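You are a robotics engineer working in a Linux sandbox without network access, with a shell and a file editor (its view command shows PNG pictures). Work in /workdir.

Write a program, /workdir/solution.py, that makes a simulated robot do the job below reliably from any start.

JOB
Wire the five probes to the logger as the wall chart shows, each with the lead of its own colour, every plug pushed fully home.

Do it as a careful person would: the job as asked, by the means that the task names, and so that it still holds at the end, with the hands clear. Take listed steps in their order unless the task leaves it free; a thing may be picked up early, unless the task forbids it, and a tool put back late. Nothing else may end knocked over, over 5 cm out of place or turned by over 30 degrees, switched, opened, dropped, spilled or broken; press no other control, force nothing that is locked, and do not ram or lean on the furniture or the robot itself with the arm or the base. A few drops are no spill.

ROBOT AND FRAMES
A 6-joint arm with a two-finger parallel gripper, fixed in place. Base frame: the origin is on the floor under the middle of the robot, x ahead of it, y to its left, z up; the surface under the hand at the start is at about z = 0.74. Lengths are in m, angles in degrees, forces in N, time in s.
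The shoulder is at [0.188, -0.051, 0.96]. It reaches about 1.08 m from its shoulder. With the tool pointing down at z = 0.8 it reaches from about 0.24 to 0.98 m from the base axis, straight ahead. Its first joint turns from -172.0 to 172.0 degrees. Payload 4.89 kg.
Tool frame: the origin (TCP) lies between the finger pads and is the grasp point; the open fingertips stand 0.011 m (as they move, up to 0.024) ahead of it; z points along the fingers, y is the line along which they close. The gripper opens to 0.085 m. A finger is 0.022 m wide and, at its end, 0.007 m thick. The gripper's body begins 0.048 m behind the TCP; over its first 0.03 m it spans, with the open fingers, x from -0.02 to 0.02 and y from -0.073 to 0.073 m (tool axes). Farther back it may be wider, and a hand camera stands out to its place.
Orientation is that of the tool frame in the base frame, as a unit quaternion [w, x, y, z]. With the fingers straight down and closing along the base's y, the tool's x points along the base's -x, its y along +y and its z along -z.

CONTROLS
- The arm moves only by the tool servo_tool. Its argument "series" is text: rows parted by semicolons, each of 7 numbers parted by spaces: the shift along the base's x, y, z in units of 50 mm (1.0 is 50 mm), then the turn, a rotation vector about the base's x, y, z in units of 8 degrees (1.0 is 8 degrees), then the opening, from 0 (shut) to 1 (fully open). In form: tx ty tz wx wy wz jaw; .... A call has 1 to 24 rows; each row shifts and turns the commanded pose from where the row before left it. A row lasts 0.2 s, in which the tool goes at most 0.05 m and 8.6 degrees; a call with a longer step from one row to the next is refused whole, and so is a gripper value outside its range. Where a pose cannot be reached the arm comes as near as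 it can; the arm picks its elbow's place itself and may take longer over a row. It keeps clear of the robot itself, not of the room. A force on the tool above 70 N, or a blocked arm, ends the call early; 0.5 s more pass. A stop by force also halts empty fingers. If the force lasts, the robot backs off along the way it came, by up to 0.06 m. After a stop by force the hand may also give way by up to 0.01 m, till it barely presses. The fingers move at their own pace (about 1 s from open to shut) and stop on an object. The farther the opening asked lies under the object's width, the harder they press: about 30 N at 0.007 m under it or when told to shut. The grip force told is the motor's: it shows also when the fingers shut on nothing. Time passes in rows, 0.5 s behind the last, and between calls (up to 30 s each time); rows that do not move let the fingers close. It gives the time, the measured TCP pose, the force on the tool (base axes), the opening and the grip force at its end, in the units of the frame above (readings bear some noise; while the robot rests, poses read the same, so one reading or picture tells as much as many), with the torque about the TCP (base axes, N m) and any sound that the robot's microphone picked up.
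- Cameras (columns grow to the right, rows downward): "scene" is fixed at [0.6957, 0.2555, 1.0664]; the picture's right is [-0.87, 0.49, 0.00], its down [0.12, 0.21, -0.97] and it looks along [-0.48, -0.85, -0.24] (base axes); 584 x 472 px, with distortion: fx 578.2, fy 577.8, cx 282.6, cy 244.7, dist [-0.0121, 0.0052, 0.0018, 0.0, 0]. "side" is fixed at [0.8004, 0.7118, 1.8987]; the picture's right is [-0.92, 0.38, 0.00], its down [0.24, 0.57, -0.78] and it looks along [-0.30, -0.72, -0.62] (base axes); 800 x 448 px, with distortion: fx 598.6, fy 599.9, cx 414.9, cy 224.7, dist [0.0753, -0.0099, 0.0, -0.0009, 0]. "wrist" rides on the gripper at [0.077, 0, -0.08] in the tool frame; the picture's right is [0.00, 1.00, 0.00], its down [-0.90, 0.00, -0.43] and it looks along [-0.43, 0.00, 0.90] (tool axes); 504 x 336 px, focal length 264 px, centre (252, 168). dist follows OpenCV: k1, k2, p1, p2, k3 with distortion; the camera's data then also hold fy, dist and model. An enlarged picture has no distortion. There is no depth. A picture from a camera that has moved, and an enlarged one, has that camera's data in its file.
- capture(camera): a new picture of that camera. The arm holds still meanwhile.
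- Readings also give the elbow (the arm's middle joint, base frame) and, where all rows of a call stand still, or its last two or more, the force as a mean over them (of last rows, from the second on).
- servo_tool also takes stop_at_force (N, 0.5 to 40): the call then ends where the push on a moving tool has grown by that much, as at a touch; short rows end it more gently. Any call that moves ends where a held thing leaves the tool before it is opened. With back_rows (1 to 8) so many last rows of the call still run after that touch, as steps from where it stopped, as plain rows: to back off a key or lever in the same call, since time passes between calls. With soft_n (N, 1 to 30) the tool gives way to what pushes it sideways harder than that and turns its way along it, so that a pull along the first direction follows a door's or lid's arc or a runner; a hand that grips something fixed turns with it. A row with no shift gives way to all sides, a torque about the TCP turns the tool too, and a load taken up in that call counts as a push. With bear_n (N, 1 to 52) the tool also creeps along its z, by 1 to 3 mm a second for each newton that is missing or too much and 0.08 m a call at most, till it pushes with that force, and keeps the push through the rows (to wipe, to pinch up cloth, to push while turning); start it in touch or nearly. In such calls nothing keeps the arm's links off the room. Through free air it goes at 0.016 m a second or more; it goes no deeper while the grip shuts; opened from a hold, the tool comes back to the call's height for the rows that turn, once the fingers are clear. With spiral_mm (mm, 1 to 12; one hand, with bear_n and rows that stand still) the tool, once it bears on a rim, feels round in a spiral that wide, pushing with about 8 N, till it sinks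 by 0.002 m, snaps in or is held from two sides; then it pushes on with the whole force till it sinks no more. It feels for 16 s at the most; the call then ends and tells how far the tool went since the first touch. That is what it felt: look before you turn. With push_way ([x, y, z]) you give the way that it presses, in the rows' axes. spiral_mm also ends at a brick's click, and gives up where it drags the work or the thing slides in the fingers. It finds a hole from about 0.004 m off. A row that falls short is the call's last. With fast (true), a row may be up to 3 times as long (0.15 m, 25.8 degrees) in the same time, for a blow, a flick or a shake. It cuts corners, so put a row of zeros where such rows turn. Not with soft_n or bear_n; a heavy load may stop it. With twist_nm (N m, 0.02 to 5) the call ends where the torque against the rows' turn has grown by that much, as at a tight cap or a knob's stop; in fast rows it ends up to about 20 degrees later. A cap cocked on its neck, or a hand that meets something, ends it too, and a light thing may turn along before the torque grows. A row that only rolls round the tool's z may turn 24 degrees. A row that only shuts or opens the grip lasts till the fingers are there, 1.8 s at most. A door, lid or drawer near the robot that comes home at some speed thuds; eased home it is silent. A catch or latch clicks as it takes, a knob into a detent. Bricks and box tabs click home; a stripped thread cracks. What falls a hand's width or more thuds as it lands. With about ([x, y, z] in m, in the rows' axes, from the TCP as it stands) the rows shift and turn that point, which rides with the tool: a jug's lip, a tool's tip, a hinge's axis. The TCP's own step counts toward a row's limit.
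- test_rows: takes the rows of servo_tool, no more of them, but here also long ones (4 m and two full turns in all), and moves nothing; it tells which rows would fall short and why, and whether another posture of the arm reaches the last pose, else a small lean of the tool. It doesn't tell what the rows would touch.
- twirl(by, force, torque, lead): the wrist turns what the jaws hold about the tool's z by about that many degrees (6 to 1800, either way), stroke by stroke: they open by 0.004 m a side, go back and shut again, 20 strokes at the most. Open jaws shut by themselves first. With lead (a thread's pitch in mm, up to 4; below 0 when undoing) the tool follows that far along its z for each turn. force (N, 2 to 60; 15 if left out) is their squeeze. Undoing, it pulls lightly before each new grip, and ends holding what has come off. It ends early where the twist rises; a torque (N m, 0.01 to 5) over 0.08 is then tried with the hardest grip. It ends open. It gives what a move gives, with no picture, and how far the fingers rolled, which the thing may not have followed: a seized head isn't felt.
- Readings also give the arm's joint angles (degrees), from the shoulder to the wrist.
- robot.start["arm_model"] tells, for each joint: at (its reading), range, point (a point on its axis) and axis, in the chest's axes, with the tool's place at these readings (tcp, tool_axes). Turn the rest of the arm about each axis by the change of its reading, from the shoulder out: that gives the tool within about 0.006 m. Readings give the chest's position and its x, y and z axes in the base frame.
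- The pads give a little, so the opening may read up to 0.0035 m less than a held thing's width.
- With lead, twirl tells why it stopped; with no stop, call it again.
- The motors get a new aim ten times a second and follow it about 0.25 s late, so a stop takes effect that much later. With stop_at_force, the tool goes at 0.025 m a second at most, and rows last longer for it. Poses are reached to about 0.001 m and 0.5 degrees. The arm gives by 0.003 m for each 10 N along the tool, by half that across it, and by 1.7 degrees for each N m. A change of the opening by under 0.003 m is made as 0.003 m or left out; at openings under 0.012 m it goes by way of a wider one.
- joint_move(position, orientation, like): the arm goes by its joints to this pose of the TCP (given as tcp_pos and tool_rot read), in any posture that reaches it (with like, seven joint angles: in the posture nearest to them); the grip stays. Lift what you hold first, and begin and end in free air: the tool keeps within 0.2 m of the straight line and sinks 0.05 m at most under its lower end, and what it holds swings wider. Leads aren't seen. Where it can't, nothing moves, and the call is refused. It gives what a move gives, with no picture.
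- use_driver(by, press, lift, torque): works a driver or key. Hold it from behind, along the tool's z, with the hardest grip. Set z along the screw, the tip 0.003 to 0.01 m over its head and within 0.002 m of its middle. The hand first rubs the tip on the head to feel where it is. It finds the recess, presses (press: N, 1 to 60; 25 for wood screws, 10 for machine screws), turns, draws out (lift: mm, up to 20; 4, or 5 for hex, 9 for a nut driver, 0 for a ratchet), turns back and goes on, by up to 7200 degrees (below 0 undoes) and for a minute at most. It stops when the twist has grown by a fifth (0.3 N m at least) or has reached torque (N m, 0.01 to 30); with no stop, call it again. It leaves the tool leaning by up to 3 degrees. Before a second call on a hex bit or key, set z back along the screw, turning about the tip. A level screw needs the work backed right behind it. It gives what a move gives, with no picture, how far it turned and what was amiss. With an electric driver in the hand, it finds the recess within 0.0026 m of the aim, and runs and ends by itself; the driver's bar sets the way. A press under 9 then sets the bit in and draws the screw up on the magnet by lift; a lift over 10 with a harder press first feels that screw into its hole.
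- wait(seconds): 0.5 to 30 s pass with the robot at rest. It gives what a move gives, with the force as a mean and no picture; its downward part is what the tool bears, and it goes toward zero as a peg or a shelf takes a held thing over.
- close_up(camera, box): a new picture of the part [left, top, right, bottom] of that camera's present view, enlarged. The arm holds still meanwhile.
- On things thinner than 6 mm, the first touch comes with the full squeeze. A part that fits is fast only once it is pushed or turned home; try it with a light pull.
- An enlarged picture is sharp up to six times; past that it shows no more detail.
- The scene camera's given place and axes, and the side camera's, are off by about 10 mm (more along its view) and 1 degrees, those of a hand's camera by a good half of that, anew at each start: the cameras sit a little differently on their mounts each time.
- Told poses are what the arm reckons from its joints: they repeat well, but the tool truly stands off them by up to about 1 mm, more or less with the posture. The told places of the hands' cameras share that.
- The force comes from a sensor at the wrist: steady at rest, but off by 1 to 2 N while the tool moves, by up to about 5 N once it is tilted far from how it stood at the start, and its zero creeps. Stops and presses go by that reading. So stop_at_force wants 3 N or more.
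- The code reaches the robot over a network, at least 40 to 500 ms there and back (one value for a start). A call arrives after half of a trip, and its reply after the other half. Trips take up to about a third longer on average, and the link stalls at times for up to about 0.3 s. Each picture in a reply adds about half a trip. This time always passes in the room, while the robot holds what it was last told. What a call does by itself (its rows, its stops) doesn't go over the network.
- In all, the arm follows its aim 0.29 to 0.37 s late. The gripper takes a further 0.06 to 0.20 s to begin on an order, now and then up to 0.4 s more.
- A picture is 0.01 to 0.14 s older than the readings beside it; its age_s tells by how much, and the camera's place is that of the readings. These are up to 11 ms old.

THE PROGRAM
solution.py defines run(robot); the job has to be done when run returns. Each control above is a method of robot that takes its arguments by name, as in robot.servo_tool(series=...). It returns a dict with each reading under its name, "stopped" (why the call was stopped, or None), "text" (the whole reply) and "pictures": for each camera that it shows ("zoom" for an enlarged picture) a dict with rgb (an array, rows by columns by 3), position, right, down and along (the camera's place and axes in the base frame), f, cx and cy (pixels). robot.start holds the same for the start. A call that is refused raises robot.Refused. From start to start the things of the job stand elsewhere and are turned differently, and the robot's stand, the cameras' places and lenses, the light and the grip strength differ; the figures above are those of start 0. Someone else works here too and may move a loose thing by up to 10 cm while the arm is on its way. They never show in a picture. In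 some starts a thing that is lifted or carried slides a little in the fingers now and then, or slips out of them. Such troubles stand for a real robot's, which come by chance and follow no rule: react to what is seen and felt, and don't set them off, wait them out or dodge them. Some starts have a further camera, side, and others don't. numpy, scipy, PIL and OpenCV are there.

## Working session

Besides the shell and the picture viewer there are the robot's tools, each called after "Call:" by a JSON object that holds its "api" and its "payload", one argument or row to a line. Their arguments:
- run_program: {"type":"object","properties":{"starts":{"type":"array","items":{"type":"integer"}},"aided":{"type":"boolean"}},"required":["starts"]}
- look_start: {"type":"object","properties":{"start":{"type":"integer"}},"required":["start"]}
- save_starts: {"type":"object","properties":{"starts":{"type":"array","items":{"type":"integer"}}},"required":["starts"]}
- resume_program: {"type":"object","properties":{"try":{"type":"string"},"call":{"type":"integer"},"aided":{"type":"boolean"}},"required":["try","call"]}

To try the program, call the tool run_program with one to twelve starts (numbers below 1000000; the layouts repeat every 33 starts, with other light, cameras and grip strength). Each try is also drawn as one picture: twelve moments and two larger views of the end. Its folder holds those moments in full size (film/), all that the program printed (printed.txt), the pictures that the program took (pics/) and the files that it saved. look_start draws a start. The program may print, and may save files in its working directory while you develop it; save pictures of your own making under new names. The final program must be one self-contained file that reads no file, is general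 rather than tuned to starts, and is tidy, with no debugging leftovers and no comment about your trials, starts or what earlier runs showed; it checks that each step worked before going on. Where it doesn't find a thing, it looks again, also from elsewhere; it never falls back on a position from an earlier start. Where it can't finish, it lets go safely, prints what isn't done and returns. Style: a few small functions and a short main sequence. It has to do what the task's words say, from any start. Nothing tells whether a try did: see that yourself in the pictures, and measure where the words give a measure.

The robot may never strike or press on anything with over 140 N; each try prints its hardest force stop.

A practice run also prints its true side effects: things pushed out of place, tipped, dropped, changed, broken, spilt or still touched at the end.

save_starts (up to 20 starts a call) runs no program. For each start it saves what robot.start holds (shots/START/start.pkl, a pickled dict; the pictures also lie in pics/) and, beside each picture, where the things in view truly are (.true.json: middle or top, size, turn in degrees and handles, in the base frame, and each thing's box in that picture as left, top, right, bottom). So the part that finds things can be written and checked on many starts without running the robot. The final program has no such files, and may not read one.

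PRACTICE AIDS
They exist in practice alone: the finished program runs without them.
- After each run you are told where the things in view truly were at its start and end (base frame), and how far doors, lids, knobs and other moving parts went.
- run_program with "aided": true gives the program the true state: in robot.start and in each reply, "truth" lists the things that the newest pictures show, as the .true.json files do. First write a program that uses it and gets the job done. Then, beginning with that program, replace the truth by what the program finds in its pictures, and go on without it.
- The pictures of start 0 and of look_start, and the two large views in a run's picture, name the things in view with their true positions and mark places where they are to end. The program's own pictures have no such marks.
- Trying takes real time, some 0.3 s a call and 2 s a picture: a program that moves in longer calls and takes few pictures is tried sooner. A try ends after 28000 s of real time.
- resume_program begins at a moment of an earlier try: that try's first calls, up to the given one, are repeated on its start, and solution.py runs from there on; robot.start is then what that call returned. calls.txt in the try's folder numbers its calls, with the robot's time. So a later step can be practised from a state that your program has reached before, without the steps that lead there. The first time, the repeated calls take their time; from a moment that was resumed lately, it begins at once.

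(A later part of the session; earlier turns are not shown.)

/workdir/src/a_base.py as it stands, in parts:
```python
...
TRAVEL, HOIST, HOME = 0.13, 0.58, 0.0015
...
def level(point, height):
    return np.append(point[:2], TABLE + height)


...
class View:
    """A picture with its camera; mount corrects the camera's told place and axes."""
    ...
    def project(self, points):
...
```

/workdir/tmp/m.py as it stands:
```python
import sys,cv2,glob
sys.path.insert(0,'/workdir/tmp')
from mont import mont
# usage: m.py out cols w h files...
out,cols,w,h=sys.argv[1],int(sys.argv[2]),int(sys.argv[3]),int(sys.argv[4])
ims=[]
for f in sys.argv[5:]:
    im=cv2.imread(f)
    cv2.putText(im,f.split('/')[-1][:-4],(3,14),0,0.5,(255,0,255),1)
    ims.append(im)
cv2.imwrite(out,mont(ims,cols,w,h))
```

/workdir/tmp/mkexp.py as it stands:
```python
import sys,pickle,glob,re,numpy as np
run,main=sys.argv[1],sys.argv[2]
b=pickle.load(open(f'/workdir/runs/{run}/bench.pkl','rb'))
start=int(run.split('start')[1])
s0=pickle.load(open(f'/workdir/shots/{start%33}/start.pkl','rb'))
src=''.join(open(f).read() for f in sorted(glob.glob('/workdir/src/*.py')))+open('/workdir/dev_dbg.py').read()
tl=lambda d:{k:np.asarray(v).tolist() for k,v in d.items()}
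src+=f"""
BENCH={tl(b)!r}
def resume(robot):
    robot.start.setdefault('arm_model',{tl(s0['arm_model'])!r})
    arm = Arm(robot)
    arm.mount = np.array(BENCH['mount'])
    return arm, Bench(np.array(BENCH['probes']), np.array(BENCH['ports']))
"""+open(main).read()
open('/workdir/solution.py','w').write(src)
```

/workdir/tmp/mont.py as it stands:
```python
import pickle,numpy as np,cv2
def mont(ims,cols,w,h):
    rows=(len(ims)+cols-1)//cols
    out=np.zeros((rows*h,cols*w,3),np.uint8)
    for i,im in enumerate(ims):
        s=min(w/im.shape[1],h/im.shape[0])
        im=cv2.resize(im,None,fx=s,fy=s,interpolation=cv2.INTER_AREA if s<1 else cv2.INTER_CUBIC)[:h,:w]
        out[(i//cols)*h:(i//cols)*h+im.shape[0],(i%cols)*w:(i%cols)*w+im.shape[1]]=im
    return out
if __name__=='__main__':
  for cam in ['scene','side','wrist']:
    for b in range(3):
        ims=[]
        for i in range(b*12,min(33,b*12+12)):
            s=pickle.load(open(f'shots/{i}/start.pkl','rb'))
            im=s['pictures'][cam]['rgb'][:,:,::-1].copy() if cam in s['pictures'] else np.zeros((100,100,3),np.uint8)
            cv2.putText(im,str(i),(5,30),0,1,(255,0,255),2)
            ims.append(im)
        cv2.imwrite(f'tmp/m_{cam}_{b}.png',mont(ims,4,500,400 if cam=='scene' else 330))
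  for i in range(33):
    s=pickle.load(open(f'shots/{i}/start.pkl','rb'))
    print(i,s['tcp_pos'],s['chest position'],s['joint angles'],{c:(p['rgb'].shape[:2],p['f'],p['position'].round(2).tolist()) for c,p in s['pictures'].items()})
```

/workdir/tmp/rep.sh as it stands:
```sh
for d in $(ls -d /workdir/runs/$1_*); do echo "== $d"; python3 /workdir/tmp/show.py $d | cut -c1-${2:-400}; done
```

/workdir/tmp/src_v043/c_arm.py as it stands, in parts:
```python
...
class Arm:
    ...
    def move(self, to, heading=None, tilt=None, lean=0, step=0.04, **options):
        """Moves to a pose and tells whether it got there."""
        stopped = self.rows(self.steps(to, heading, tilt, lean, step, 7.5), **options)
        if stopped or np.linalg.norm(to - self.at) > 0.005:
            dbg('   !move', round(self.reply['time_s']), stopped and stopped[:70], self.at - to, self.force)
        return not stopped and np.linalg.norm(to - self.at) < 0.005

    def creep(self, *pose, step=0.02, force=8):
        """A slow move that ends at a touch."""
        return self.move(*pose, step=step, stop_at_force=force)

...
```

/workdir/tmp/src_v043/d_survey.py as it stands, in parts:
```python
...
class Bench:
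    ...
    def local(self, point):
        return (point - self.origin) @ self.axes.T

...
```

```bash
cd /workdir; sh tmp/rep.sh 049 420 | sed 's/| down [0-9.]* [0-3]\.[0-9] False //g'; grep -h "down " runs/049*/dbg.txt | grep -v set | awk '{print $2,$3,$4}' | sort -k2 -n | tail -25 | tr '\n' ';'
```

```text
== /workdir/runs/049_start103
1 SCAN 125 
2 SCAN 133  | grip 150 0.0133 [-1.3 -0.2 -0.3] 0.2 | unplug True [0.4 0.3 -0.2] pop | hoist [0.25 -0.18 0.] | spiral 2 [0.1 9.2 0.0] sank None | push True -16.8 [-1.1 -3.5 2.2] -1.7
4 SCAN 287  | PICK y(0.225 -0.141 -101 s0.87) 0 | closer [y(0.226 -0.139 -103 s0.90)] | grip 301 0.0133 [0. 0. 0.8] -0.1 | hoist [0.28 -0.2 0.] | !move 325 r11F [0.000 -0.000 -0.060] [-0.7 1. -4.1] | spiral 2 [0.0 11.6 1.6] sank None | push True -13.4 [-2.1 -2.2 1.8] -3.3
5 SCAN 372  | PICK y(0.064 -0.202 159 s0.89) 0 | closer [y(0.064 -0.204 158 s0.93)] | grip 391 0.0129 [0. 0.1 0.] 0.3 | !move 409 r3F [0.006 0.009 -0.000] [4.3 4.2 -0.5] | set down [0.32 -0.12 0.029] [0. 0. 0.]
6 SCAN 430  | PICK y(0.095 -0.219 177 s0.88) 0 | closer [y(0.095 -0.222 174 s0.84)] | grip 447 0.0133 [0.6 0.4 0.2] 0.1 | spiral 2 [-11.5 7.4 2.4] None | spiral 9 [-0.1 10.5 4.9] sank None | push False -21.8 [-3.3 -3.3 2.2] 3.8 | grip 519 0.0 [0.5 0.6 0.9] 0.1
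7 SCAN 531  | grip 547 0.0139 [0.4 1.9 3.] 1.9 | unplug True [0.1 0.2 -0.1] pop | hoist [0.27 -0.2 0.] | !move 574 r9F [-0.000 -0.001 -0.106] [-2.9 -1.2 -3.4] | spiral 2 [-0.2 9.0 1.5] sank None | push True -15.1 [-0.9 -0.5 1.2] -3.2
8 SCAN 618  | PICK y(0.083 -0.129 -163 s0.88 c0.13) 0 | closer [y(0.084 -0.134 -167 s0.83 c0.16)] | grip 634 0.0129 [0.3 0.4 0.1] -0.3 | !move 649 r23F [0.004 0.005 -0.000] [3.9 3. -1.2] | set down [0.32 -0.12 0.029] [0. 0. 0.]
9 SCAN 669  | PICK y(0.260 -0.168 -40 s0.84) 0 | closer [y(0.261 -0.166 -40 s0.83)] | grip 685 0.0136 [0.5 1. 1.2] 0.5 | !move 696 r6F [0.001 0.004 -0.001] [4.2 3.4 -0.1] | set down [0.34 -0.12 0.029] [0. 0. 0.] | !move 700 r4F [0.009 -0.003 0.010] [6.9 3.9 -0.3] | !move 702 r1F [0.006 0.001 0.002] [7. 4.4 0.3]
10 SCAN 716  | PICK y~(0.267 -0.135 -40 s0.88 c0.20) 0 | closer [y~(0.267 -0.134 -40 s0.70 c0.29)] | grip 731 0.0027 [0. 0.2 0.5] -0.1 | set down [0.256 -0.153 0.024] [-0.006 0.033 0.]
16 SCAN 1107  | PICK g(0.463 -0.241 162 s0.92) 10 | closer [g(0.462 -0.242 161 s0.94)] | grip 1127 0.0133 [0.5 0.7 0.2] 0.7 | hoist [0.3 -0.2 0.] | !move 1139 None [-0.053 -0.01 -0.096] [-0.5 0.1 -0.1] | spiral 2 [-0.1 12.3 3.1] sank None | push True -12.9 [-1.8 -3.8 2.4] -2.8
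17 SCAN 1202  | PICK g(0.319 -0.187 -87 s0.91) 0 | closer [g(0.318 -0.186 -86 s0.96)] | grip 1217 0.0129 [0.1 0.5 0.] 0.2 | spiral 2 [-0.1 12.3 2.0] sank None | push True -13.1 [-1.9 -3.6 1.4] -3.4 | grip 1266 0.0075 [-2. -2.9 1.9] -0.3 | push False -38.1 [-1.0 -4.1 3.8] -2.8
OK 0:r 3:r 11:y 12:w 13:w 14:b 15:b
outs 20 -0.6 1.2 0.24 ['out the red probe 1.2 0.24', 'out the red probe 0.8 0.28']
All ten plugs are home.
== /workdir/runs/049_start112
2 SCAN 178  | PICK r(0.305 -0.168 -95 s0.83 c0.18) 0 | closer [r(0.306 -0.169 -97 s0.90 c0.19)] | PICK r(0.357 -0.144 -90 s0.79 c0.14) 0 | closer [r(0.361 -0.143 -93 s0.88 c0.15)] | PICK r~(0.201 -0.124 85 s0.74 c0.20) 0 | closer [r~(0.202 -0.125 85 s0.70 c0.29)] | !move 200 r3F [0.000 -0.000 0.004] [-1.5 1.5 1.2] | down 4.7 2.2 True | grip 201 0.0 [-1.5 1.4 1.4] 4.2
6 SCAN 433  | PICK y(0.241 -0.237 -90 s0.81 c0.36) 0 | closer [y(0.243 -0.237 -92 s0.80 c0.44)]
7 SCAN 447  | PICK y(0.242 -0.238 -95 s0.77 c0.35) 0 | closer [y(0.242 -0.238 -90 s0.81 c0.40)] | grip 462 0.0133 [-2.6 -0.4 -0.7] -0.2 | unplug True [-0.5 1. -0.6] pop | hoist [0.31 -0.16 0.] | spiral 2 [0.1 9.6 -0.2] sank None | push True -14.2 [0.1 -3.8 1.7] -5.9
8 SCAN 550  | PICK y(0.310 -0.163 -94 s0.79) 0 | closer [y(0.309 -0.163 -92 s0.89)] | grip 566 0.0133 [-0.6 -0.2 -0.9] 0.3 | spiral 2 [0.1 9.1 2.4] sank None | push False -21.1 [-0.5 -3.1 0.8] -2.6 | grip 600 0.0 [-0.6 0.2 -0.1] -0.9
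9 SCAN 611  | PICK None None
10 SCAN 619  | PICK y~(0.295 -0.076 -50 s0.85 c0.16) 10 | closer [y~(0.294 -0.082 -65 s0.59 c0.15)] | !move 631 r3F [0.000 -0.000 0.004] [-0.9 0.3 2.8] | down 4.9 2.2 True | grip 632 0.0029 [0.5 -1. 2.5] 4.7 | set down [0.296 -0.166 0.024] [0.033 0.046 0.] | !move 646 r6F [0. -0.000 0.002] [-1.1 1.3 0.8]
OK 0:w 1:w 3:r 4:r 5:y 11:y 12:g 13:g 14:b 15:b
outs 10 -0.2 0.6 0.93 []
All ten plugs are home.
== /workdir/runs/049_start54
0 !move 2 None  | !move 5 None [-0.490 -0.390 -0.061] [0.7 -0.8 -0.1]
9 SCAN 668  | PICK g(0.559 -0.226 157 s0.89) 20 | closer [g(0.556 -0.228 153 s0.91)] | grip 689 0.0133 [-0.2 -0.5 -0.2] -0.1 | hoist [0.3 -0.2 0.] | !move 701 None [-0.083 -0.051 -0.094] [0.5 -1.6 0.6] | spiral 2 [-0.2 10.5 0.1] sank None | push True -19.0 [2.0 -3.8 2.] 8.9
10 SCAN 764  | PICK g(0.304 -0.172 -97 s0.86) 0 | closer [g(0.302 -0.173 -97 s0.95)] | grip 780 0.0129 [0.4 -0.2 0.4] 0.5 | spiral 2 [-0.2 7.6 -0.9] sank None | spiral 9 [-0.1 3.6 0.1] sank None | spiral -4 [-0.2 9.4 -0.3] sank None | push False -19.9 [0.4 -3.4 3.5] -8.2 | grip 848 0.0075 [0.1 0.1 1.] 0.5 | push True -42.1 [-0.0 -4.3 3.3] -1.9
OK 1:y 2:y 3:w 4:w 5:r 6:r 7:b 8:b
outs 10 -0.6 0.2 0.83 []
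All ten plugs are home.
== /workdir/runs/049_start59
0 !move 2 None 
OK 1:y 2:y 3:r 4:r 5:w 6:w 7:g 8:g 9:b 10:b
outs 10 -0.8 -0.2 0.93 []
All ten plugs are home.
== /workdir/runs/049_start60
3 SCAN 277  | PICK r(0.251 -0.202 -96 s0.91 c0.59) 0 | closer [r(0.250 -0.202 -96 s0.97 c0.54)] | !move 289 r3F [-0.000 -0.000 0.003] [-0.2 2.4 2.6] | down 3.2 3.0 True
4 SCAN 302  | PICK r(0.251 -0.203 -96 s0.91 c0.59) 0 | closer [r(0.250 -0.202 -95 s0.96 c0.60)] | down 2.1 14.4 False | !move 320 None [-0.001 0.000 -0.006] [0.7 0.8 -0.3]
5 SCAN 331  | grip 348 0.0129 [-0.3 0.2 -1.] -0.1 | unplug True [0.9 0.6 0.1] pop | hoist [0.21 -0.24 0.] | spiral 2 [0.4 9.8 -0.0] sank None | push True -16.7 [-1.6 -4.6 1.] -1.2
7 SCAN 481  | PICK y(0.182 -0.179 -103 s0.61 c0.11) 0 | closer [y(0.181 -0.178 -101 s0.60 c0.10)] | PICK y(0.145 -0.171 80 s0.75 c0.43) 0 | closer [y(0.144 -0.169 80 s0.82 c0.56)] | PICK y~(0.210 -0.180 80 s0.48 c0.06) 0 | closer [y~(0.210 -0.178 85 s0.63 c0.32)] | down 0.6 4.3 False | grip 507 0.0033 [-0.7 3.2 6.1] 0.4 | set down [0.208 -0.219 0.024] [-0.028 -0.000 0.]
OK 0:w 1:w 2:r 6:r 8:y 9:y 10:b 11:b 12:g 13:g
outs 10 -0.4 0.4 0.82 []
All ten plugs are home.
== /workdir/runs/049_start62
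0 SCAN 41  | PICK None None | PICK r(0.317 -0.061 -98 s0.81 c0.23) 0 | closer [r(0.317 -0.062 -99 s0.82 c0.28)] | PICK r~(0.266 -0.036 10 s0.57 c0.26) 0 | closer [r~(0.266 -0.040 20 s0.68 c0.22)] | down 0.8 5.7 False | grip 66 0.0019 [-0.1 -0.6 5.] 0.5 | set down [0.260 -0.130 0.024] [0.099 0.010 0.]
OK 1:w 2:w 3:r 4:r 5:y 6:y 7:g 8:g 9:b 10:b
outs 10 -1.0 -0.4 0.87 []
All ten plugs are home.
== /workdir/runs/049_start64
OK 0:r 1:r 2:w 3:w 4:y 5:y 6:g 7:g 8:b 9:b
outs 10 -0.6 -0.4 0.86 []
All ten plugs are home.
== /workdir/runs/049_start65
4 SCAN 434  | PICK y(0.147 -0.203 71 s0.86 c0.17) 0 | closer [y(0.146 -0.201 69 s0.87 c0.21)] | PICK y(0.196 -0.184 78 s0.41 c0.13) 0 | closer [y(0.195 -0.183 78 s0.62 c0.19)] | PICK y~(0.210 -0.225 75 s0.52) 0 | closer [y~(0.214 -0.224 70 s1.00 c0.12)] | !move 454 r3F [-0.000 0.000 0.001] [0.5 -1.6 1.5] | down 1.3 0.8 True | grip 456 0.0032 [0.4 -1.8 0.8] 1.1 | set down [0.166 -0.261 0.024] [-0.066 0.021 0.]
7 SCAN 641  | PICK g(0.532 -0.199 -169 s0.90) 0 | closer [g(0.531 -0.200 -171 s0.96)] | grip 658 0.0128 [1.1 -1. 0.9] 0.0 | hoist [0.3 -0.2 0.] | !move 670 None [-0.070 -0.054 -0.111] [1.4 -1.1 -0.4] | !move 671 None [-0.138 -0.120 -0.353] [1.2 -1.2 -0.1] | !move 673 None [-0.124 -0.160 -0.338] [1.4 -0.7 -0.8] | spiral 2 [-0.2 10.7 0.5] sank None | push True -14.8 [-0.7 -0.1 1.1] -2.1
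OK 0:w 1:w 2:r 3:r 5:y 6:y 8:g 9:b 10:b
outs 10 -0.2 0.2 0.94 []
All ten plugs are home.
== /workdir/runs/049_start84
6 SCAN 457  | PICK g(0.460 -0.262 -169 s0.89) 30 | closer [g(0.462 -0.263 -171 s0.90)] | grip 475 0.0127 [0.6 0. 0.4] 0.3 | hoist [0.3 -0.2 0.] | !move 486 None [-0.067 -0.002 -0.109] [0.5 1.8 -0.3] | spiral 2 [-0.0 10.9 1.0] sank None | push True -17.9 [-2.0 -5.5 2.3] 17.9
OK 0:r 1:r 2:w 3:w 4:y 5:y 7:g 8:b 9:b
outs 10 0.0 0.4 0.92 []
All ten plugs are home.
== /workdir/runs/049_start90
OK 0:r 1:r 2:g 3:g 4:w 5:w 6:y 7:y 8:b 9:b
outs 10 -0.8 -0.2 0.84 []
All ten plugs are home.
== /workdir/runs/049_start96
2 SCAN 209  | PICK y(0.136 -0.201 118 s0.71 c0.42) 0 | closer [y(0.135 -0.201 120 s0.77 c0.51)] | PICK y(0.142 -0.180 136 s0.62 c0.47) 0 | closer [y(0.141 -0.180 136 s0.79 c0.56)] | PICK y~(0.171 -0.183 -60 s0.67 c0.19) 0 | closer [y~(0.162 -0.159 -45 s0.47 c0.19)] | !move 238 r3F [0.000 -0.000 0.004] [0.6 1.2 4.5] | down 4.2 4.7 True | grip 240 0.008 [0.3 -0.3 1.1] 4.4 | set down [0.146 -0.177 0.024] [-0.026 -0.042 
3 SCAN 268  | PICK r(0.333 -0.189 -108 s0.85) 0 | closer [r(0.332 -0.189 -109 s0.95)] | grip 287 0.0129 [-0.2 -1.1 0.4] 0.1 | hoist [0.24 -0.22 0.] | spiral 2 [-0.2 10.8 -0.1] sank None | push True -11.3 [-0.4 -2.2 0.7] -1.1 | !move 354 r2F [-0.001 -0.001 -0.009] [-1.4 0.8 4.1]
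5 SCAN 424  | PICK y(0.148 -0.203 92 s0.68 c0.27) 0 | closer [y(0.146 -0.202 90 s0.82 c0.39)] | !move 438 r3F [0.000 -0.000 0.009] [-0.4 -0.5 0.5] | down 9.3 0.3 True
8 SCAN 604  | PICK g(0.533 -0.232 -177 s0.86) 10 | closer [g(0.533 -0.233 -178 s0.93)] | grip 625 0.0129 [-0.3 -0.8 0.] 0.0 | hoist [0.3 -0.2 0.] | !move 637 None [-0.079 -0.040 -0.101] [-0.8 -1.1 0.1] | spiral 2 [-0.5 9.9 -0.0] sank None | push True -11.5 [1.4 -5.0 0.1] -1.2
OK 0:w 1:w 4:r 6:y 7:y 9:g 10:b 11:b
outs 10 -0.2 0.4 0.8 []
All ten plugs are home.
== /workdir/runs/049_start99
2 SCAN 236  | PICK None None | PICK r(0.292 -0.101 -65 s0.83 c0.23) 0 | closer [r(0.291 -0.099 -65 s0.92 c0.25)] | PICK r~(0.262 -0.077 -60 s0.88 c0.28) 0 | closer [r~(0.259 -0.077 -60 s0.99 c0.23)] | down 0.8 4.7 False | grip 259 0.0032 [0.3 1.4 5.3] 0.4 | set down [0.305 -0.151 0.024] [0.054 0.031 0.] | !move 277 r7F [-0.000 0.000 0.003] [0. -0.4 1.4]
OK 0:w 1:w 3:y 4:y 5:r 6:r 7:g 8:g 9:b 10:b
outs 10 0.2 1.0 0.93 []
All ten plugs are home.
0.3 1.2 False;0.8 1.2 False;0.2 1.3 False;0.2 1.3 False;0.7 1.3 False;1.1 1.3 False;0.4 1.4 False;0.4 1.4 False;0.4 1.4 False;0.7 1.4 False;0.3 1.5 False;0.7 1.5 False;0.2 1.6 False;0.3 1.7 False;0.4 1.7 False;0.4 1.9 False;0.2 2.0 False;4.7 2.2 True;4.9 2.2 True;3.2 3.0 True;0.6 4.3 False;0.8 4.7 False;4.2 4.7 True;0.8 5.7 False;2.1 14.4 False;
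```

```bash
cd /workdir && ls runs/049_start103/pics/*zoom.png | tail -4; python3 tmp/m.py tmp/a.png 2 756 504 $(ls runs/049_start103/pics/*zoom.png | tail -4); grep " out " runs/049_start103/dbg.txt | tr '\n' ';'
```

```text
runs/049_start103/pics/622_zoom.png
runs/049_start103/pics/624_zoom.png
runs/049_start103/pics/636_zoom.png
runs/049_start103/pics/638_zoom.png
  out the red probe 1.2 0.24;  out the yellow probe 0.6 1.51;  out the blue probe 0.0 1.17;  out the green probe 0.0 0.89;  out the white probe 0.0 1.36;  out port 2 0.6 1.15;  out port 4 0.6 0.98;  out port 1 -0.2 1.03;  out port 5 -0.2 1.0;  out port 3 0.0 1.47;  out the red probe 0.8 0.28;  out the yellow probe 0.6 1.5;  out the blue probe 0.2 1.2;  out the green probe -0.2 0.91;  out the white probe -0.2 1.41;  out port 2 0.4 1.19;  out port 4 0.2 1.03;  out port 1 -0.6 1.04;  out port 5 -0.6 0.98;  out port 3 -0.4 1.46;
```

View /workdir/tmp/a.png

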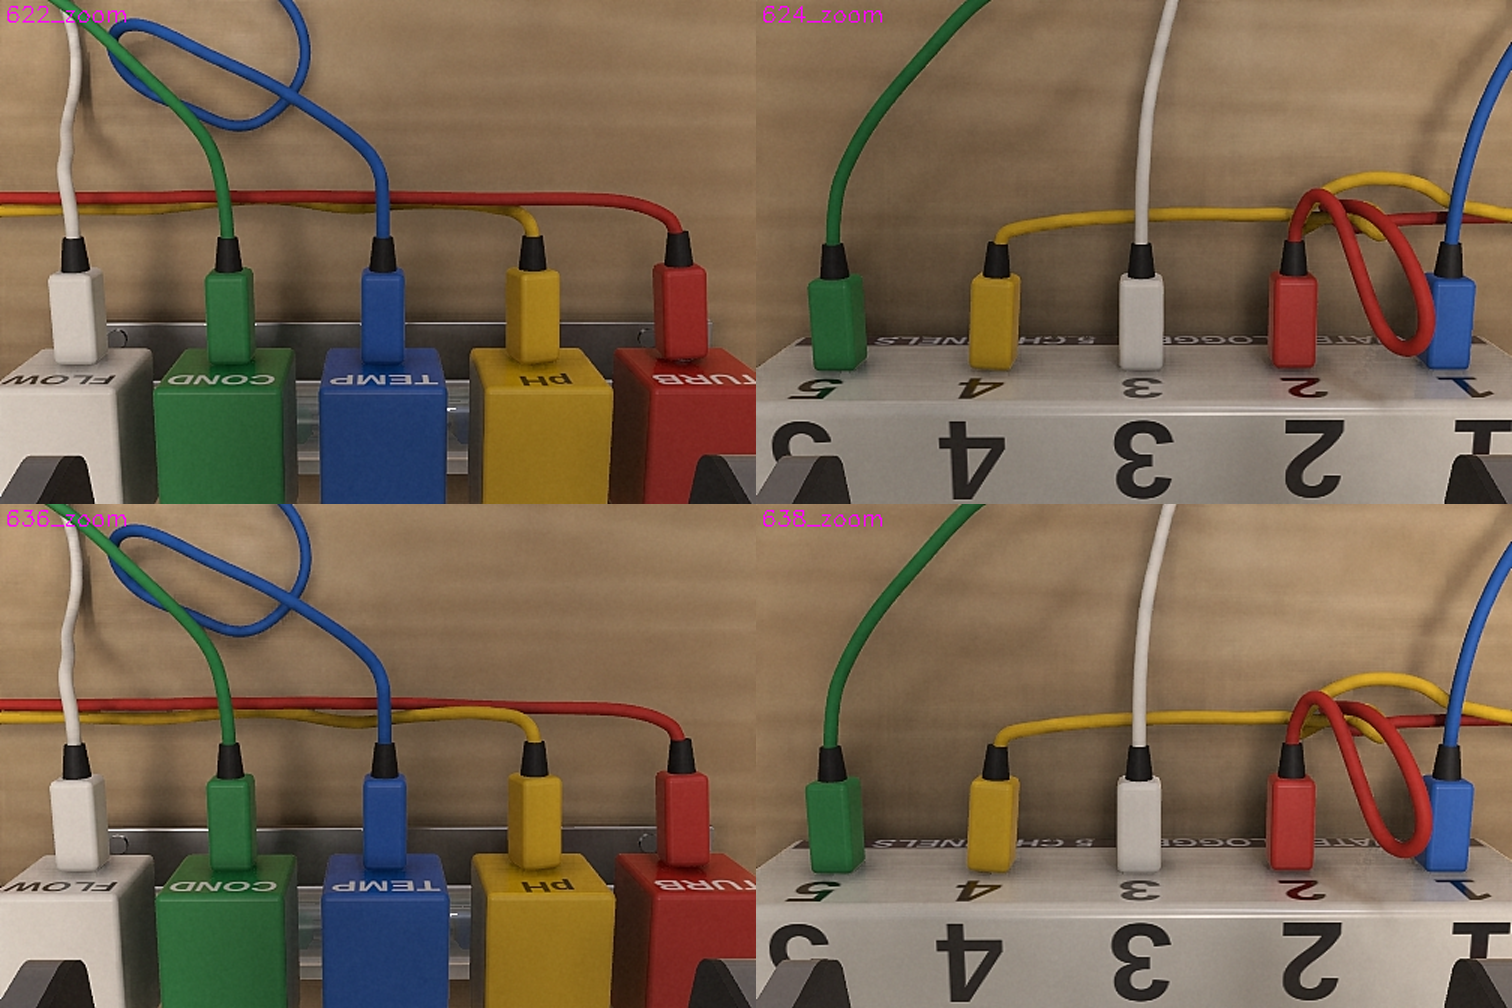

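View /workdir/runs/049_start103/film.png

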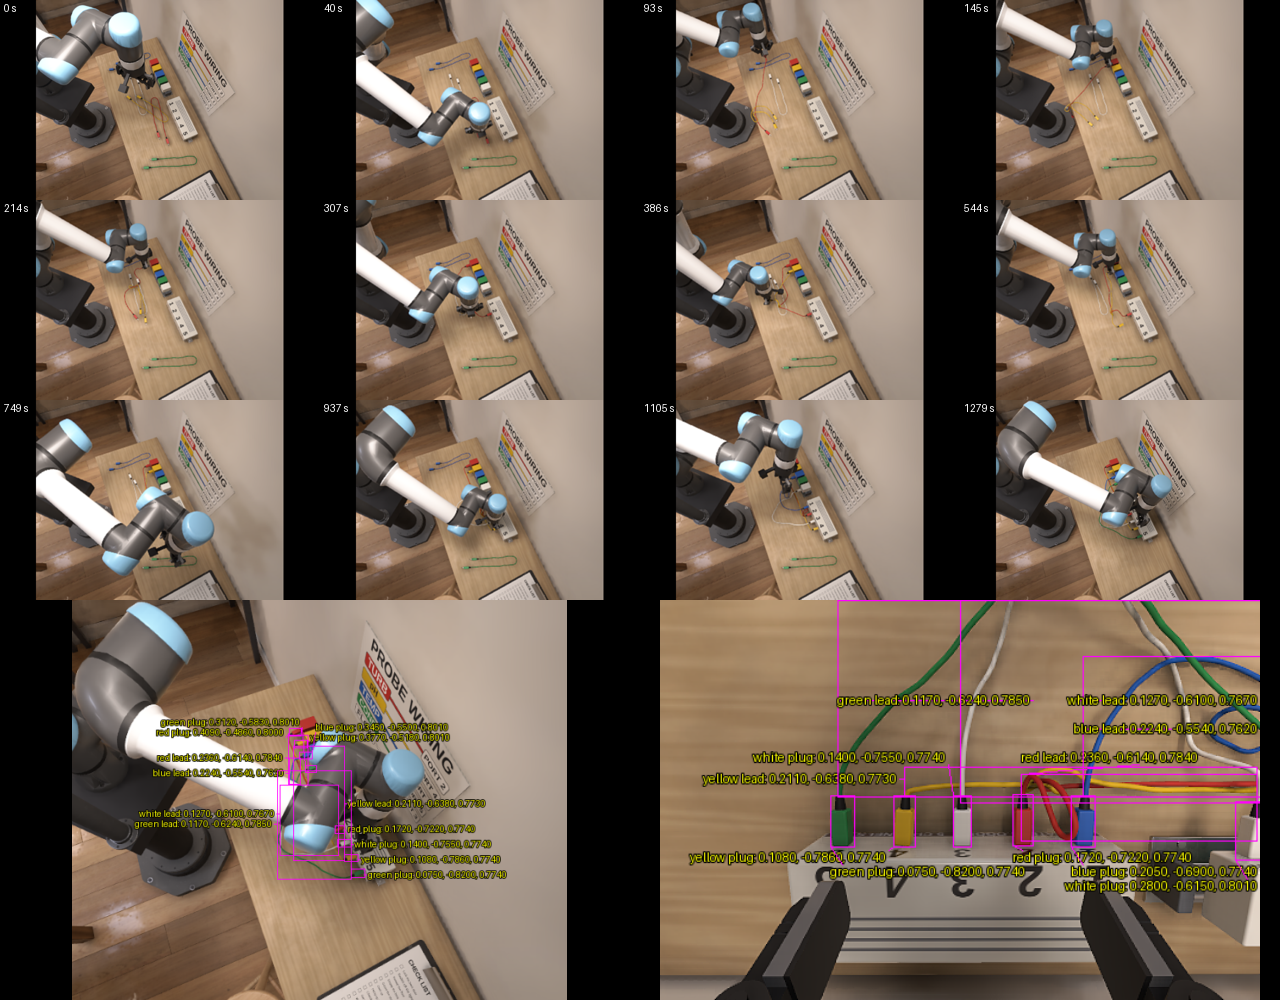

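```bash
cd /workdir && awk '$2>=298 && $2<=335' runs/049_start103/calls.txt | tr '\n' ';'; echo; awk '$2>=545 && $2<=580' runs/049_start103/calls.txt | tr '\n' ';'; echo; awk '$2>=472 && $2<=505' runs/043_start57/calls.txt | tr '\n' ';'; echo; grep -A2 "hoist" runs/03[4-9]*/dbg.txt runs/04[1-39]*/dbg.txt | grep "stopped" | grep -v "row 1[0-9]: .*0\.01" | cut -c1-60,125-220; ls tmp/*.py | tr '\n' ' '
```

```text
142 298.0 s servo_tool;143 299.4 s servo_tool;144 300.8 s servo_tool;145 306.7 s servo_tool;146 314.4 s servo_tool;147 316.1 s servo_tool;148 324.8 s servo_tool;
240 545.5 s servo_tool;241 546.9 s servo_tool;242 550.1 s servo_tool;243 555.7 s servo_tool;244 559.5 s servo_tool;245 567.6 s servo_tool;246 574.5 s servo_tool;
217 472.7 s servo_tool;218 474.1 s servo_tool;219 477.3 s servo_tool;220 482.9 s servo_tool;221 486.6 s servo_tool;222 494.6 s servo_tool;223 501.5 s servo_tool;
runs/034_start37/dbg.txt-   !move 414 stopped in row 18: the3 -0.0011] [-4.5  3.7  2. ]
runs/037_start44/dbg.txt-   !move 280 stopped in row 18: the4 -0.0906] [ 2.7 -0.5 -2.8]
runs/041_start38/dbg.txt-   !move 762 stopped in row 18: the8 -0.0009] [-4.2 -0.3 -1. ]
runs/041_start39/dbg.txt-   !move 452 stopped in row 3: the 9 -0.0852] [ 1.5 -3.5 -2. ]
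runs/041_start39/dbg.txt-   !move 454 stopped in row 2: the   -0.0133] [ 2.  -5.7 -2.6]
runs/043_start57/dbg.txt-   !move 502 stopped in row 8: the 8 -0.1071] [-3.2  1.8 -1.2]
runs/043_start57/dbg.txt-   !move 1209 stopped in row 9: the12 -0.1055] [-2.7  1.9 -2. ]
runs/043_start57/dbg.txt-   !move 1352 stopped in row 7: the39 -0.1088] [ 1.1 -0.2 -0.7]
runs/049_start103/dbg.txt-   !move 325 stopped in row 11: th03 -0.0608] [-0.7  1.  -4.1]
runs/049_start103/dbg.txt-   !move 574 stopped in row 9: the11 -0.1065] [-2.9 -1.2 -3.4]
runs/049_start96/dbg.txt-   !move 531 stopped in row 18: the7 -0.0011] [-0.9  3.4  0.7]
tmp/crop.py tmp/e1.py tmp/e2.py tmp/e3.py tmp/ed.py tmp/exp_head.py tmp/geo.py tmp/hovers.py tmp/joints.py tmp/layouts.py tmp/layouts2.py tmp/lib.py tmp/m.py tmp/main_map.py tmp/main_pitch.py tmp/main_push.py tmp/main_survey.py tmp/main_unf.py tmp/main_x.py tmp/mkexp.py tmp/mont.py tmp/scanpics.py tmp/show.py tmp/sol.py tmp/stats.py tmp/t1.py tmp/t10.py tmp/t11.py tmp/t12.py tmp/t13.py tmp/t14.py tmp/t15.py tmp/t16.py tmp/t17.py tmp/t18.py tmp/t19.py tmp/t2.py tmp/t3.py tmp/t4.py tmp/t5.py tmp/t6.py tmp/t7.py tmp/t8.py tmp/t9.py 
```

```bash
cd /workdir && cat > tmp/main_snag.py <<'EOF'
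def run(robot):
    arm, bench = resume(robot)
    arm.opening = 0.0
    def snap(tag):
        r = robot.capture(camera='scene')
        try: robot.capture(camera='side')
        except robot.Refused: pass
        print(tag, bench.local(arm.at).round(3), bench.axes @ arm.force, [(t['name'], bench.local(np.array(t['centre'])).round(3).tolist(), t.get('tilt')) for t in r['truth'] if 'plug' in t['name']])
    snap('snag')
    robot.close_up(camera='scene', box=[100, 150, 500, 472])
EOF
python3 tmp/mkexp.py 049_start103 tmp/main_snag.py; ls runs/049_start103/pics | head -3
```

```text
000_scene.json
000_scene.png
000_side.json
```

Call:
{"api": "resume_program", "payload": {
  "try": "runs/049_start103",
  "call": 148,
  "aided": true
}}

```text
start 103: the program ran to its end; ended at 326 s after 3 calls; force stops 0; side effects: yellow lead a is still touched; picture: runs/050_start103/film.png
truly, at the start (base frame, m): red lead middle [0.151, -0.657, 0.744]; red plug middle [0.027, -0.768, 0.746], turned -56.0 degrees; red plug middle [0.04, -0.708, 0.746], turned 24.0 degrees; yellow lead middle [0.164, -0.616, 0.745]; yellow plug middle [0.183, -0.448, 0.747], turned -108.0 degrees; yellow plug middle [0.21, -0.506, 0.747], turned -99.0 degrees; blue lead middle [0.443, -0.366, 0.743]; blue plug middle [0.318, -0.254, 0.746], turned 128.0 degrees; blue plug middle [0.376, -0.272, 0.746], turned 100.0 degrees; green lead middle [-0.055, -0.853, 0.743]; green plug middle [-0.145, -0.713, 0.746], turned 133.0 degrees; green plug middle [-0.09, -0.735, 0.746], turned 99.0 degrees; white lead middle [0.206, -0.511, 0.743]; white plug middle [0.323, -0.391, 0.746], turned 85.0 degrees; white plug middle [0.312, -0.451, 0.746], turned 126.0 degrees
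truly, at the end (base frame, m): red lead middle [0.235, -0.584, 0.864]; red plug middle [0.173, -0.722, 0.775], turned 121.0 degrees; red plug middle [0.409, -0.486, 0.802], turned -173.0 degrees; yellow lead middle [0.132, -0.617, 1.06]; yellow plug middle [0.074, -0.61, 1.241], turned -45.0 degrees; yellow plug middle [0.156, -0.565, 0.943], turned -162.0 degrees; blue lead middle [0.443, -0.366, 0.743]; blue plug middle [0.318, -0.254, 0.746], turned 128.0 degrees; blue plug middle [0.376, -0.272, 0.746], turned 100.0 degrees; green lead middle [-0.055, -0.853, 0.743]; green plug middle [-0.145, -0.713, 0.746], turned 133.0 degrees; green plug middle [-0.09, -0.735, 0.746], turned 99.0 degrees; white lead middle [0.204, -0.509, 0.743]; white plug middle [0.323, -0.391, 0.746], turned 59.0 degrees; white plug middle [0.297, -0.438, 0.746], turned 60.0 degrees
snag [ 0.222 -0.16   0.519] [-0.2112 -1.2023 -4.1   ] [('red plug', [0.243, -0.01, 0.035], 86), ('red plug', [-0.09, -0.011, 0.062], 88), ('yellow plug', [0.234, -0.16, 0.501], 46), ('yellow plug', [0.146, -0.135, 0.206], 52), ('blue plug', [-0.19, -0.239, 0.006], 90), ('blue plug', [-0.218, -0.185, 0.006], 90), ('green plug', [0.462, -0.241, 0.006], 90), ('green plug', [0.439, -0.187, 0.006], 90), ('white plug', [-0.097, -0.139, 0.006], 90), ('white plug', [-0.045, -0.124, 0.006], 90)]
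```

```bash
cd /workdir && ls runs/050_start103/pics; python3 tmp/m.py tmp/a.png 2 800 640 $(ls runs/050_start103/pics/*.png | tail -3)
```

```text
181_scene.json
181_scene.png
182_side.json
182_side.png
183_zoom.json
183_zoom.png
```

View /workdir/tmp/a.png

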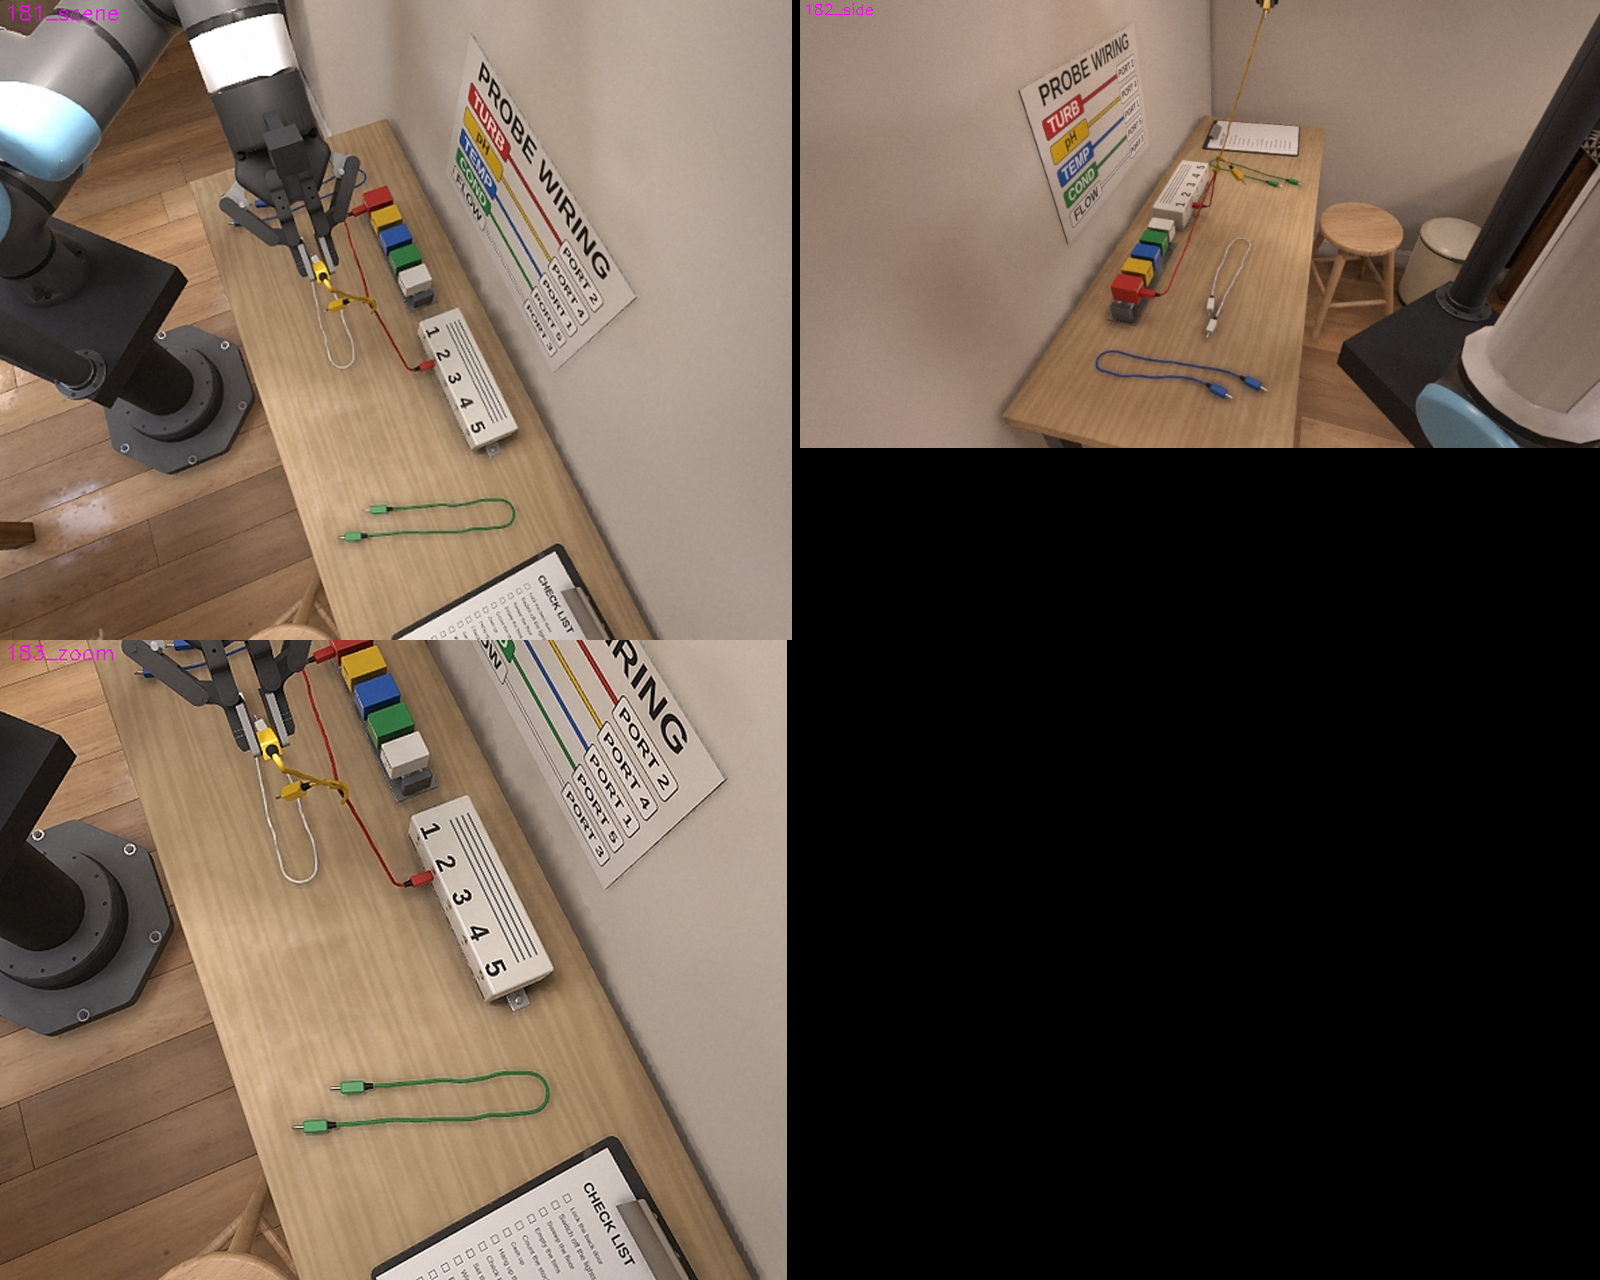

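```bash
cd /workdir && cat > tmp/main_snag.py <<'EOF'
def run(robot):
    arm, bench = resume(robot)
    arm.opening = 0.0
    def snap(tag):
        r = robot.capture(camera='scene')
        ps = [t for t in r['truth'] if t['name'] == 'yellow plug' and np.linalg.norm(t['centre'] - arm.at) > 0.06]
        print(tag, bench.local(arm.at).round(3), bench.axes @ arm.force, bool(arm.reply['stopped']), [(bench.local(np.array(t['centre'])).round(3).tolist(), t.get('tilt')) for t in ps])
        for cam in ('side',):
            v = View(robot.capture(camera=cam)['pictures'][cam])
            c = v.project(np.array(ps[0]['centre']))
            c = np.clip(c, (90, 60), np.array(v.rgb.shape[1::-1]) - (90, 60))
            robot.close_up(camera=cam, box=[int(c[0] - 90), int(c[1] - 60), int(c[0] + 90), int(c[1] + 60)])
    snap('snag')
    top = arm.at.copy()
    for k, shift in enumerate(((0, 0), (-0.12, 0), (0.1, -0.05))):
        arm.move(level(top, 0.38) + shift[0] * bench.right + shift[1] * bench.ahead)
        snap('low')
        ok = arm.creep(level(arm.at, HOIST), force=5)
        snap('up')
        if not arm.reply['stopped']: break
EOF
python3 tmp/mkexp.py 049_start103 tmp/main_snag.py
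```

```text
(no output)
```

Call:
{"api": "resume_program", "payload": {
  "try": "runs/049_start103",
  "call": 148,
  "aided": true
}}

```text
start 103: the program ran to its end; ended at 355 s after 27 calls; force stops 0; side effects: yellow lead a is still touched; picture: runs/051_start103/film.png
truly, at the start (base frame, m): red lead middle [0.151, -0.657, 0.744]; red plug middle [0.027, -0.768, 0.746], turned -56.0 degrees; red plug middle [0.04, -0.708, 0.746], turned 24.0 degrees; yellow lead middle [0.164, -0.616, 0.745]; yellow plug middle [0.183, -0.448, 0.747], turned -108.0 degrees; yellow plug middle [0.21, -0.506, 0.747], turned -99.0 degrees; blue lead middle [0.443, -0.366, 0.743]; blue plug middle [0.318, -0.254, 0.746], turned 128.0 degrees; blue plug middle [0.376, -0.272, 0.746], turned 100.0 degrees; green lead middle [-0.055, -0.853, 0.743]; green plug middle [-0.145, -0.713, 0.746], turned 133.0 degrees; green plug middle [-0.09, -0.735, 0.746], turned 99.0 degrees; white lead middle [0.206, -0.511, 0.743]; white plug middle [0.323, -0.391, 0.746], turned 85.0 degrees; white plug middle [0.312, -0.451, 0.746], turned 126.0 degrees
truly, at the end (base frame, m): red lead middle [0.227, -0.578, 0.86]; red plug middle [0.173, -0.722, 0.775], turned 90.0 degrees; red plug middle [0.409, -0.486, 0.802], turned -146.0 degrees; yellow lead middle [0.08, -0.623, 1.031]; yellow plug middle [-0.031, -0.645, 1.181], turned -45.0 degrees; yellow plug middle [0.127, -0.568, 0.908], turned -141.0 degrees; blue lead middle [0.443, -0.366, 0.743]; blue plug middle [0.318, -0.254, 0.746], turned 128.0 degrees; blue plug middle [0.376, -0.272, 0.746], turned 100.0 degrees; green lead middle [-0.055, -0.853, 0.743]; green plug middle [-0.145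, -0.713, 0.746], turned 133.0 degrees; green plug middle [-0.09, -0.735, 0.746], turned 99.0 degrees; white lead middle [0.204, -0.509, 0.743]; white plug middle [0.323, -0.391, 0.746], turned 59.0 degrees; white plug middle [0.297, -0.438, 0.746], turned 60.0 degrees
snag [ 0.222 -0.16   0.519] [-0.2112 -1.2023 -4.1   ] True [([0.146, -0.135, 0.207], 52)]
low [ 0.223 -0.161  0.379] [ 1.1334 -2.5447 -0.2   ] False [([0.148, -0.22, 0.059], 22)]
up [ 0.222 -0.16   0.522] [-0.5647 -1.2732 -3.7   ] True [([0.149, -0.129, 0.189], 37)]
low [ 0.102 -0.16   0.379] [ 1.6281 -2.1907  0.4   ] False [([0.089, -0.193, 0.023], 27)]
up [ 0.103 -0.16   0.54 ] [ 1.2032 -1.3425 -3.1   ] True [([0.126, -0.118, 0.181], 32)]
low [ 0.322 -0.21   0.38 ] [ 0.7798 -2.4743 -0.3   ] False [([0.157, -0.201, 0.096], 15)]
up [ 0.321 -0.209  0.459] [-0.7062 -1.1319 -2.    ] True [([0.167, -0.152, 0.168], 26)]
```

```bash
cd /workdir && python3 tmp/m.py tmp/a.png 3 540 360 $(ls runs/051_start103/pics/*zoom.png)
```

```text
(no output)
```

View /workdir/tmp/a.png

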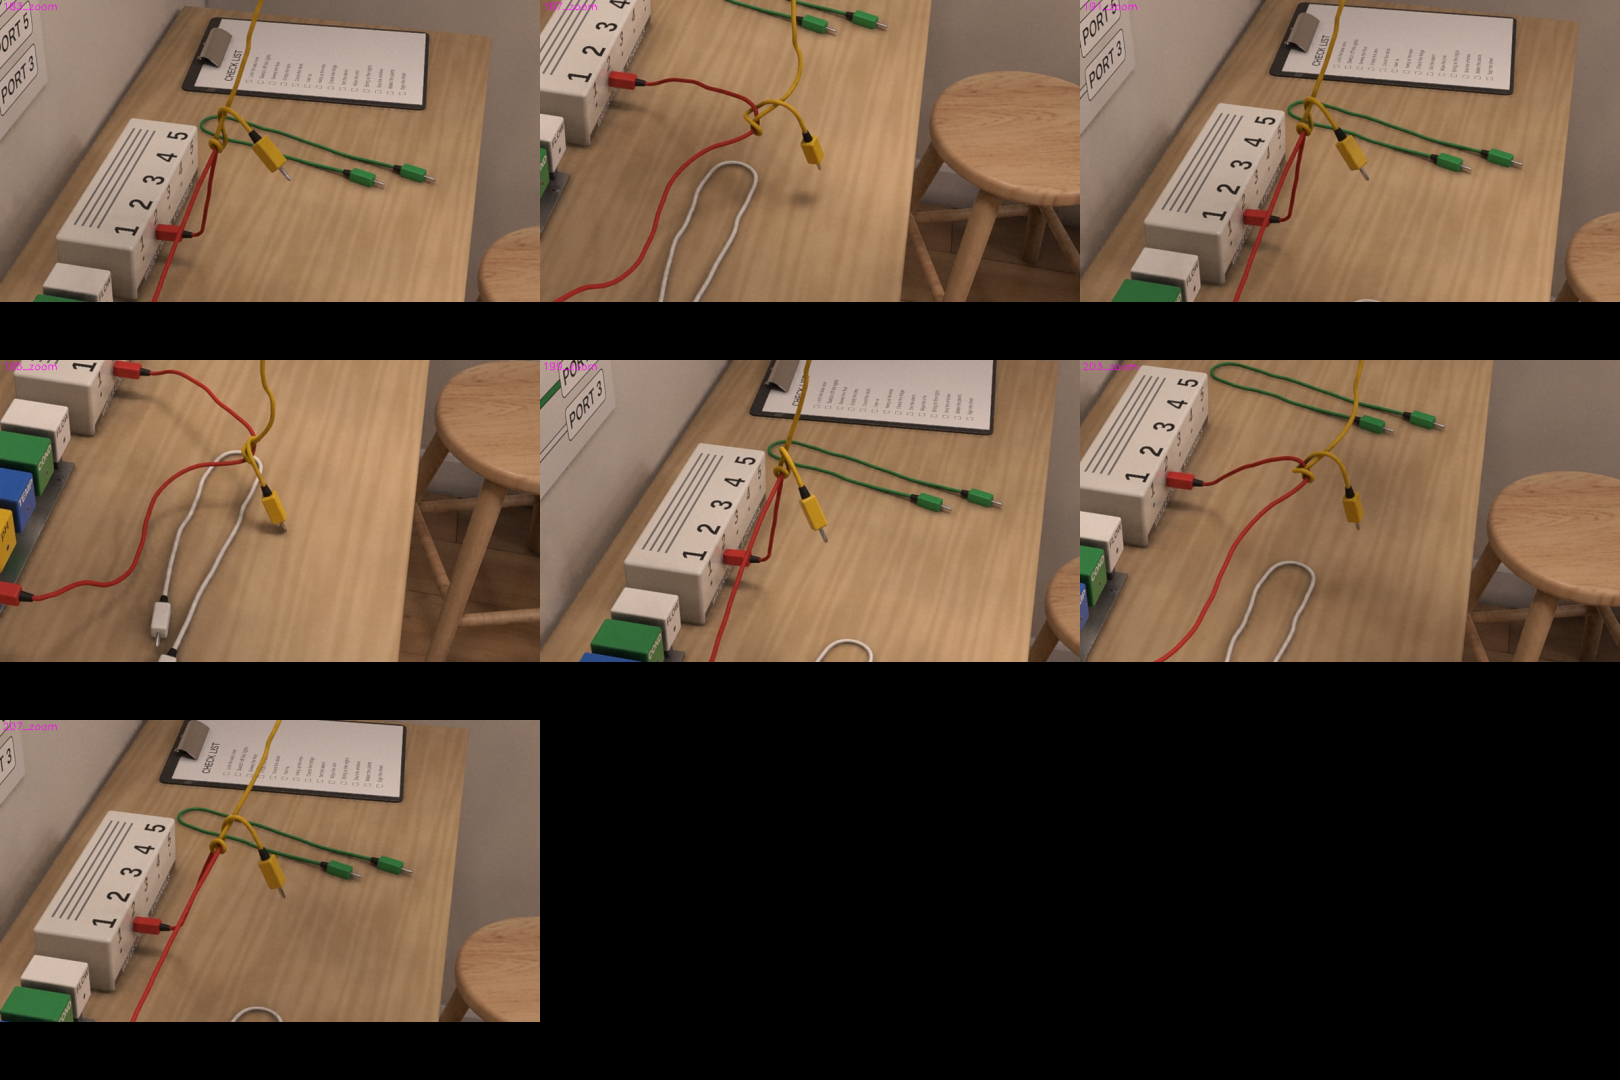

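```bash
cd /workdir && awk '$2>=565 && $2<=602' runs/049_start112/calls.txt | tr '\n' ';'; echo; grep -A8 "^SCAN 550" runs/049_start112/dbg.txt | cut -c1-200; cat tmp/main_push.py | head -40
```

```text
281 565.6 s servo_tool;282 567.5 s servo_tool;283 570.2 s servo_tool;284 574.5 s servo_tool;285 577.9 s servo_tool;286 578.8 s servo_tool;287 584.9 s servo_tool;288 587.8 s servo_tool;289 588.9 s servo_tool;290 590.4 s servo_tool;291 591.5 s servo_tool;292 593.0 s servo_tool;293 596.2 s servo_tool;294 597.5 s servo_tool;295 598.4 s servo_tool;296 599.3 s servo_tool;297 600.5 s servo_tool;298 601.8 s servo_tool;
SCAN 550 ['y(0.310 -0.163 -94 s0.79)', 'b(-0.175 -0.145 179 s0.80)', 'b(-0.137 -0.192 179 s0.76)', 'g(0.380 -0.252 -104 s0.84 c0.04)', 'g(0.336 -0.253 -99 s0.86 c0.36)']
PICK y(0.310 -0.163 -94 s0.79) 0 
  closer ['y(0.309 -0.163 -92 s0.89)']
  down 0.7 1.5 False
  grip 566 0.0133 [-0.6 -0.2 -0.9] 0.3 
  spiral 2 [0.1334 9.112  2.4084]  it sank and bears again, or is held from t None
   !move 588 stopped in row 12: the force on the tool changed by as much as was ask [-0.0172  0.0169  0.0005] [-1.8  2.6  0.8]
  push False -21.1 [-0.5714 -3.1102  0.8   ] -2.6
  down 1.1 0.5 False


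def run(robot):
    arm = Arm.__new__(Arm); arm.robot=robot; arm.jaw=0; arm.mount=np.zeros(6); arm.note(robot.start)
    n=way(arm.heading); p0=arm.at.copy(); A=np.array([way(arm.heading-90),n,UP])
    for k in range(16):
        s=arm.rows([(0.001*n,np.zeros(3))]+[(np.zeros(3),np.zeros(3))]*2)
        print(k+1, (A@(arm.at-p0)*1000).round(1), (A@arm.force).round(1), (A@arm.reply['moment']).round(2), round(arm.tilt,1), arm.reply.get('heard'), s)
        if -arm.force@n>38: break
```

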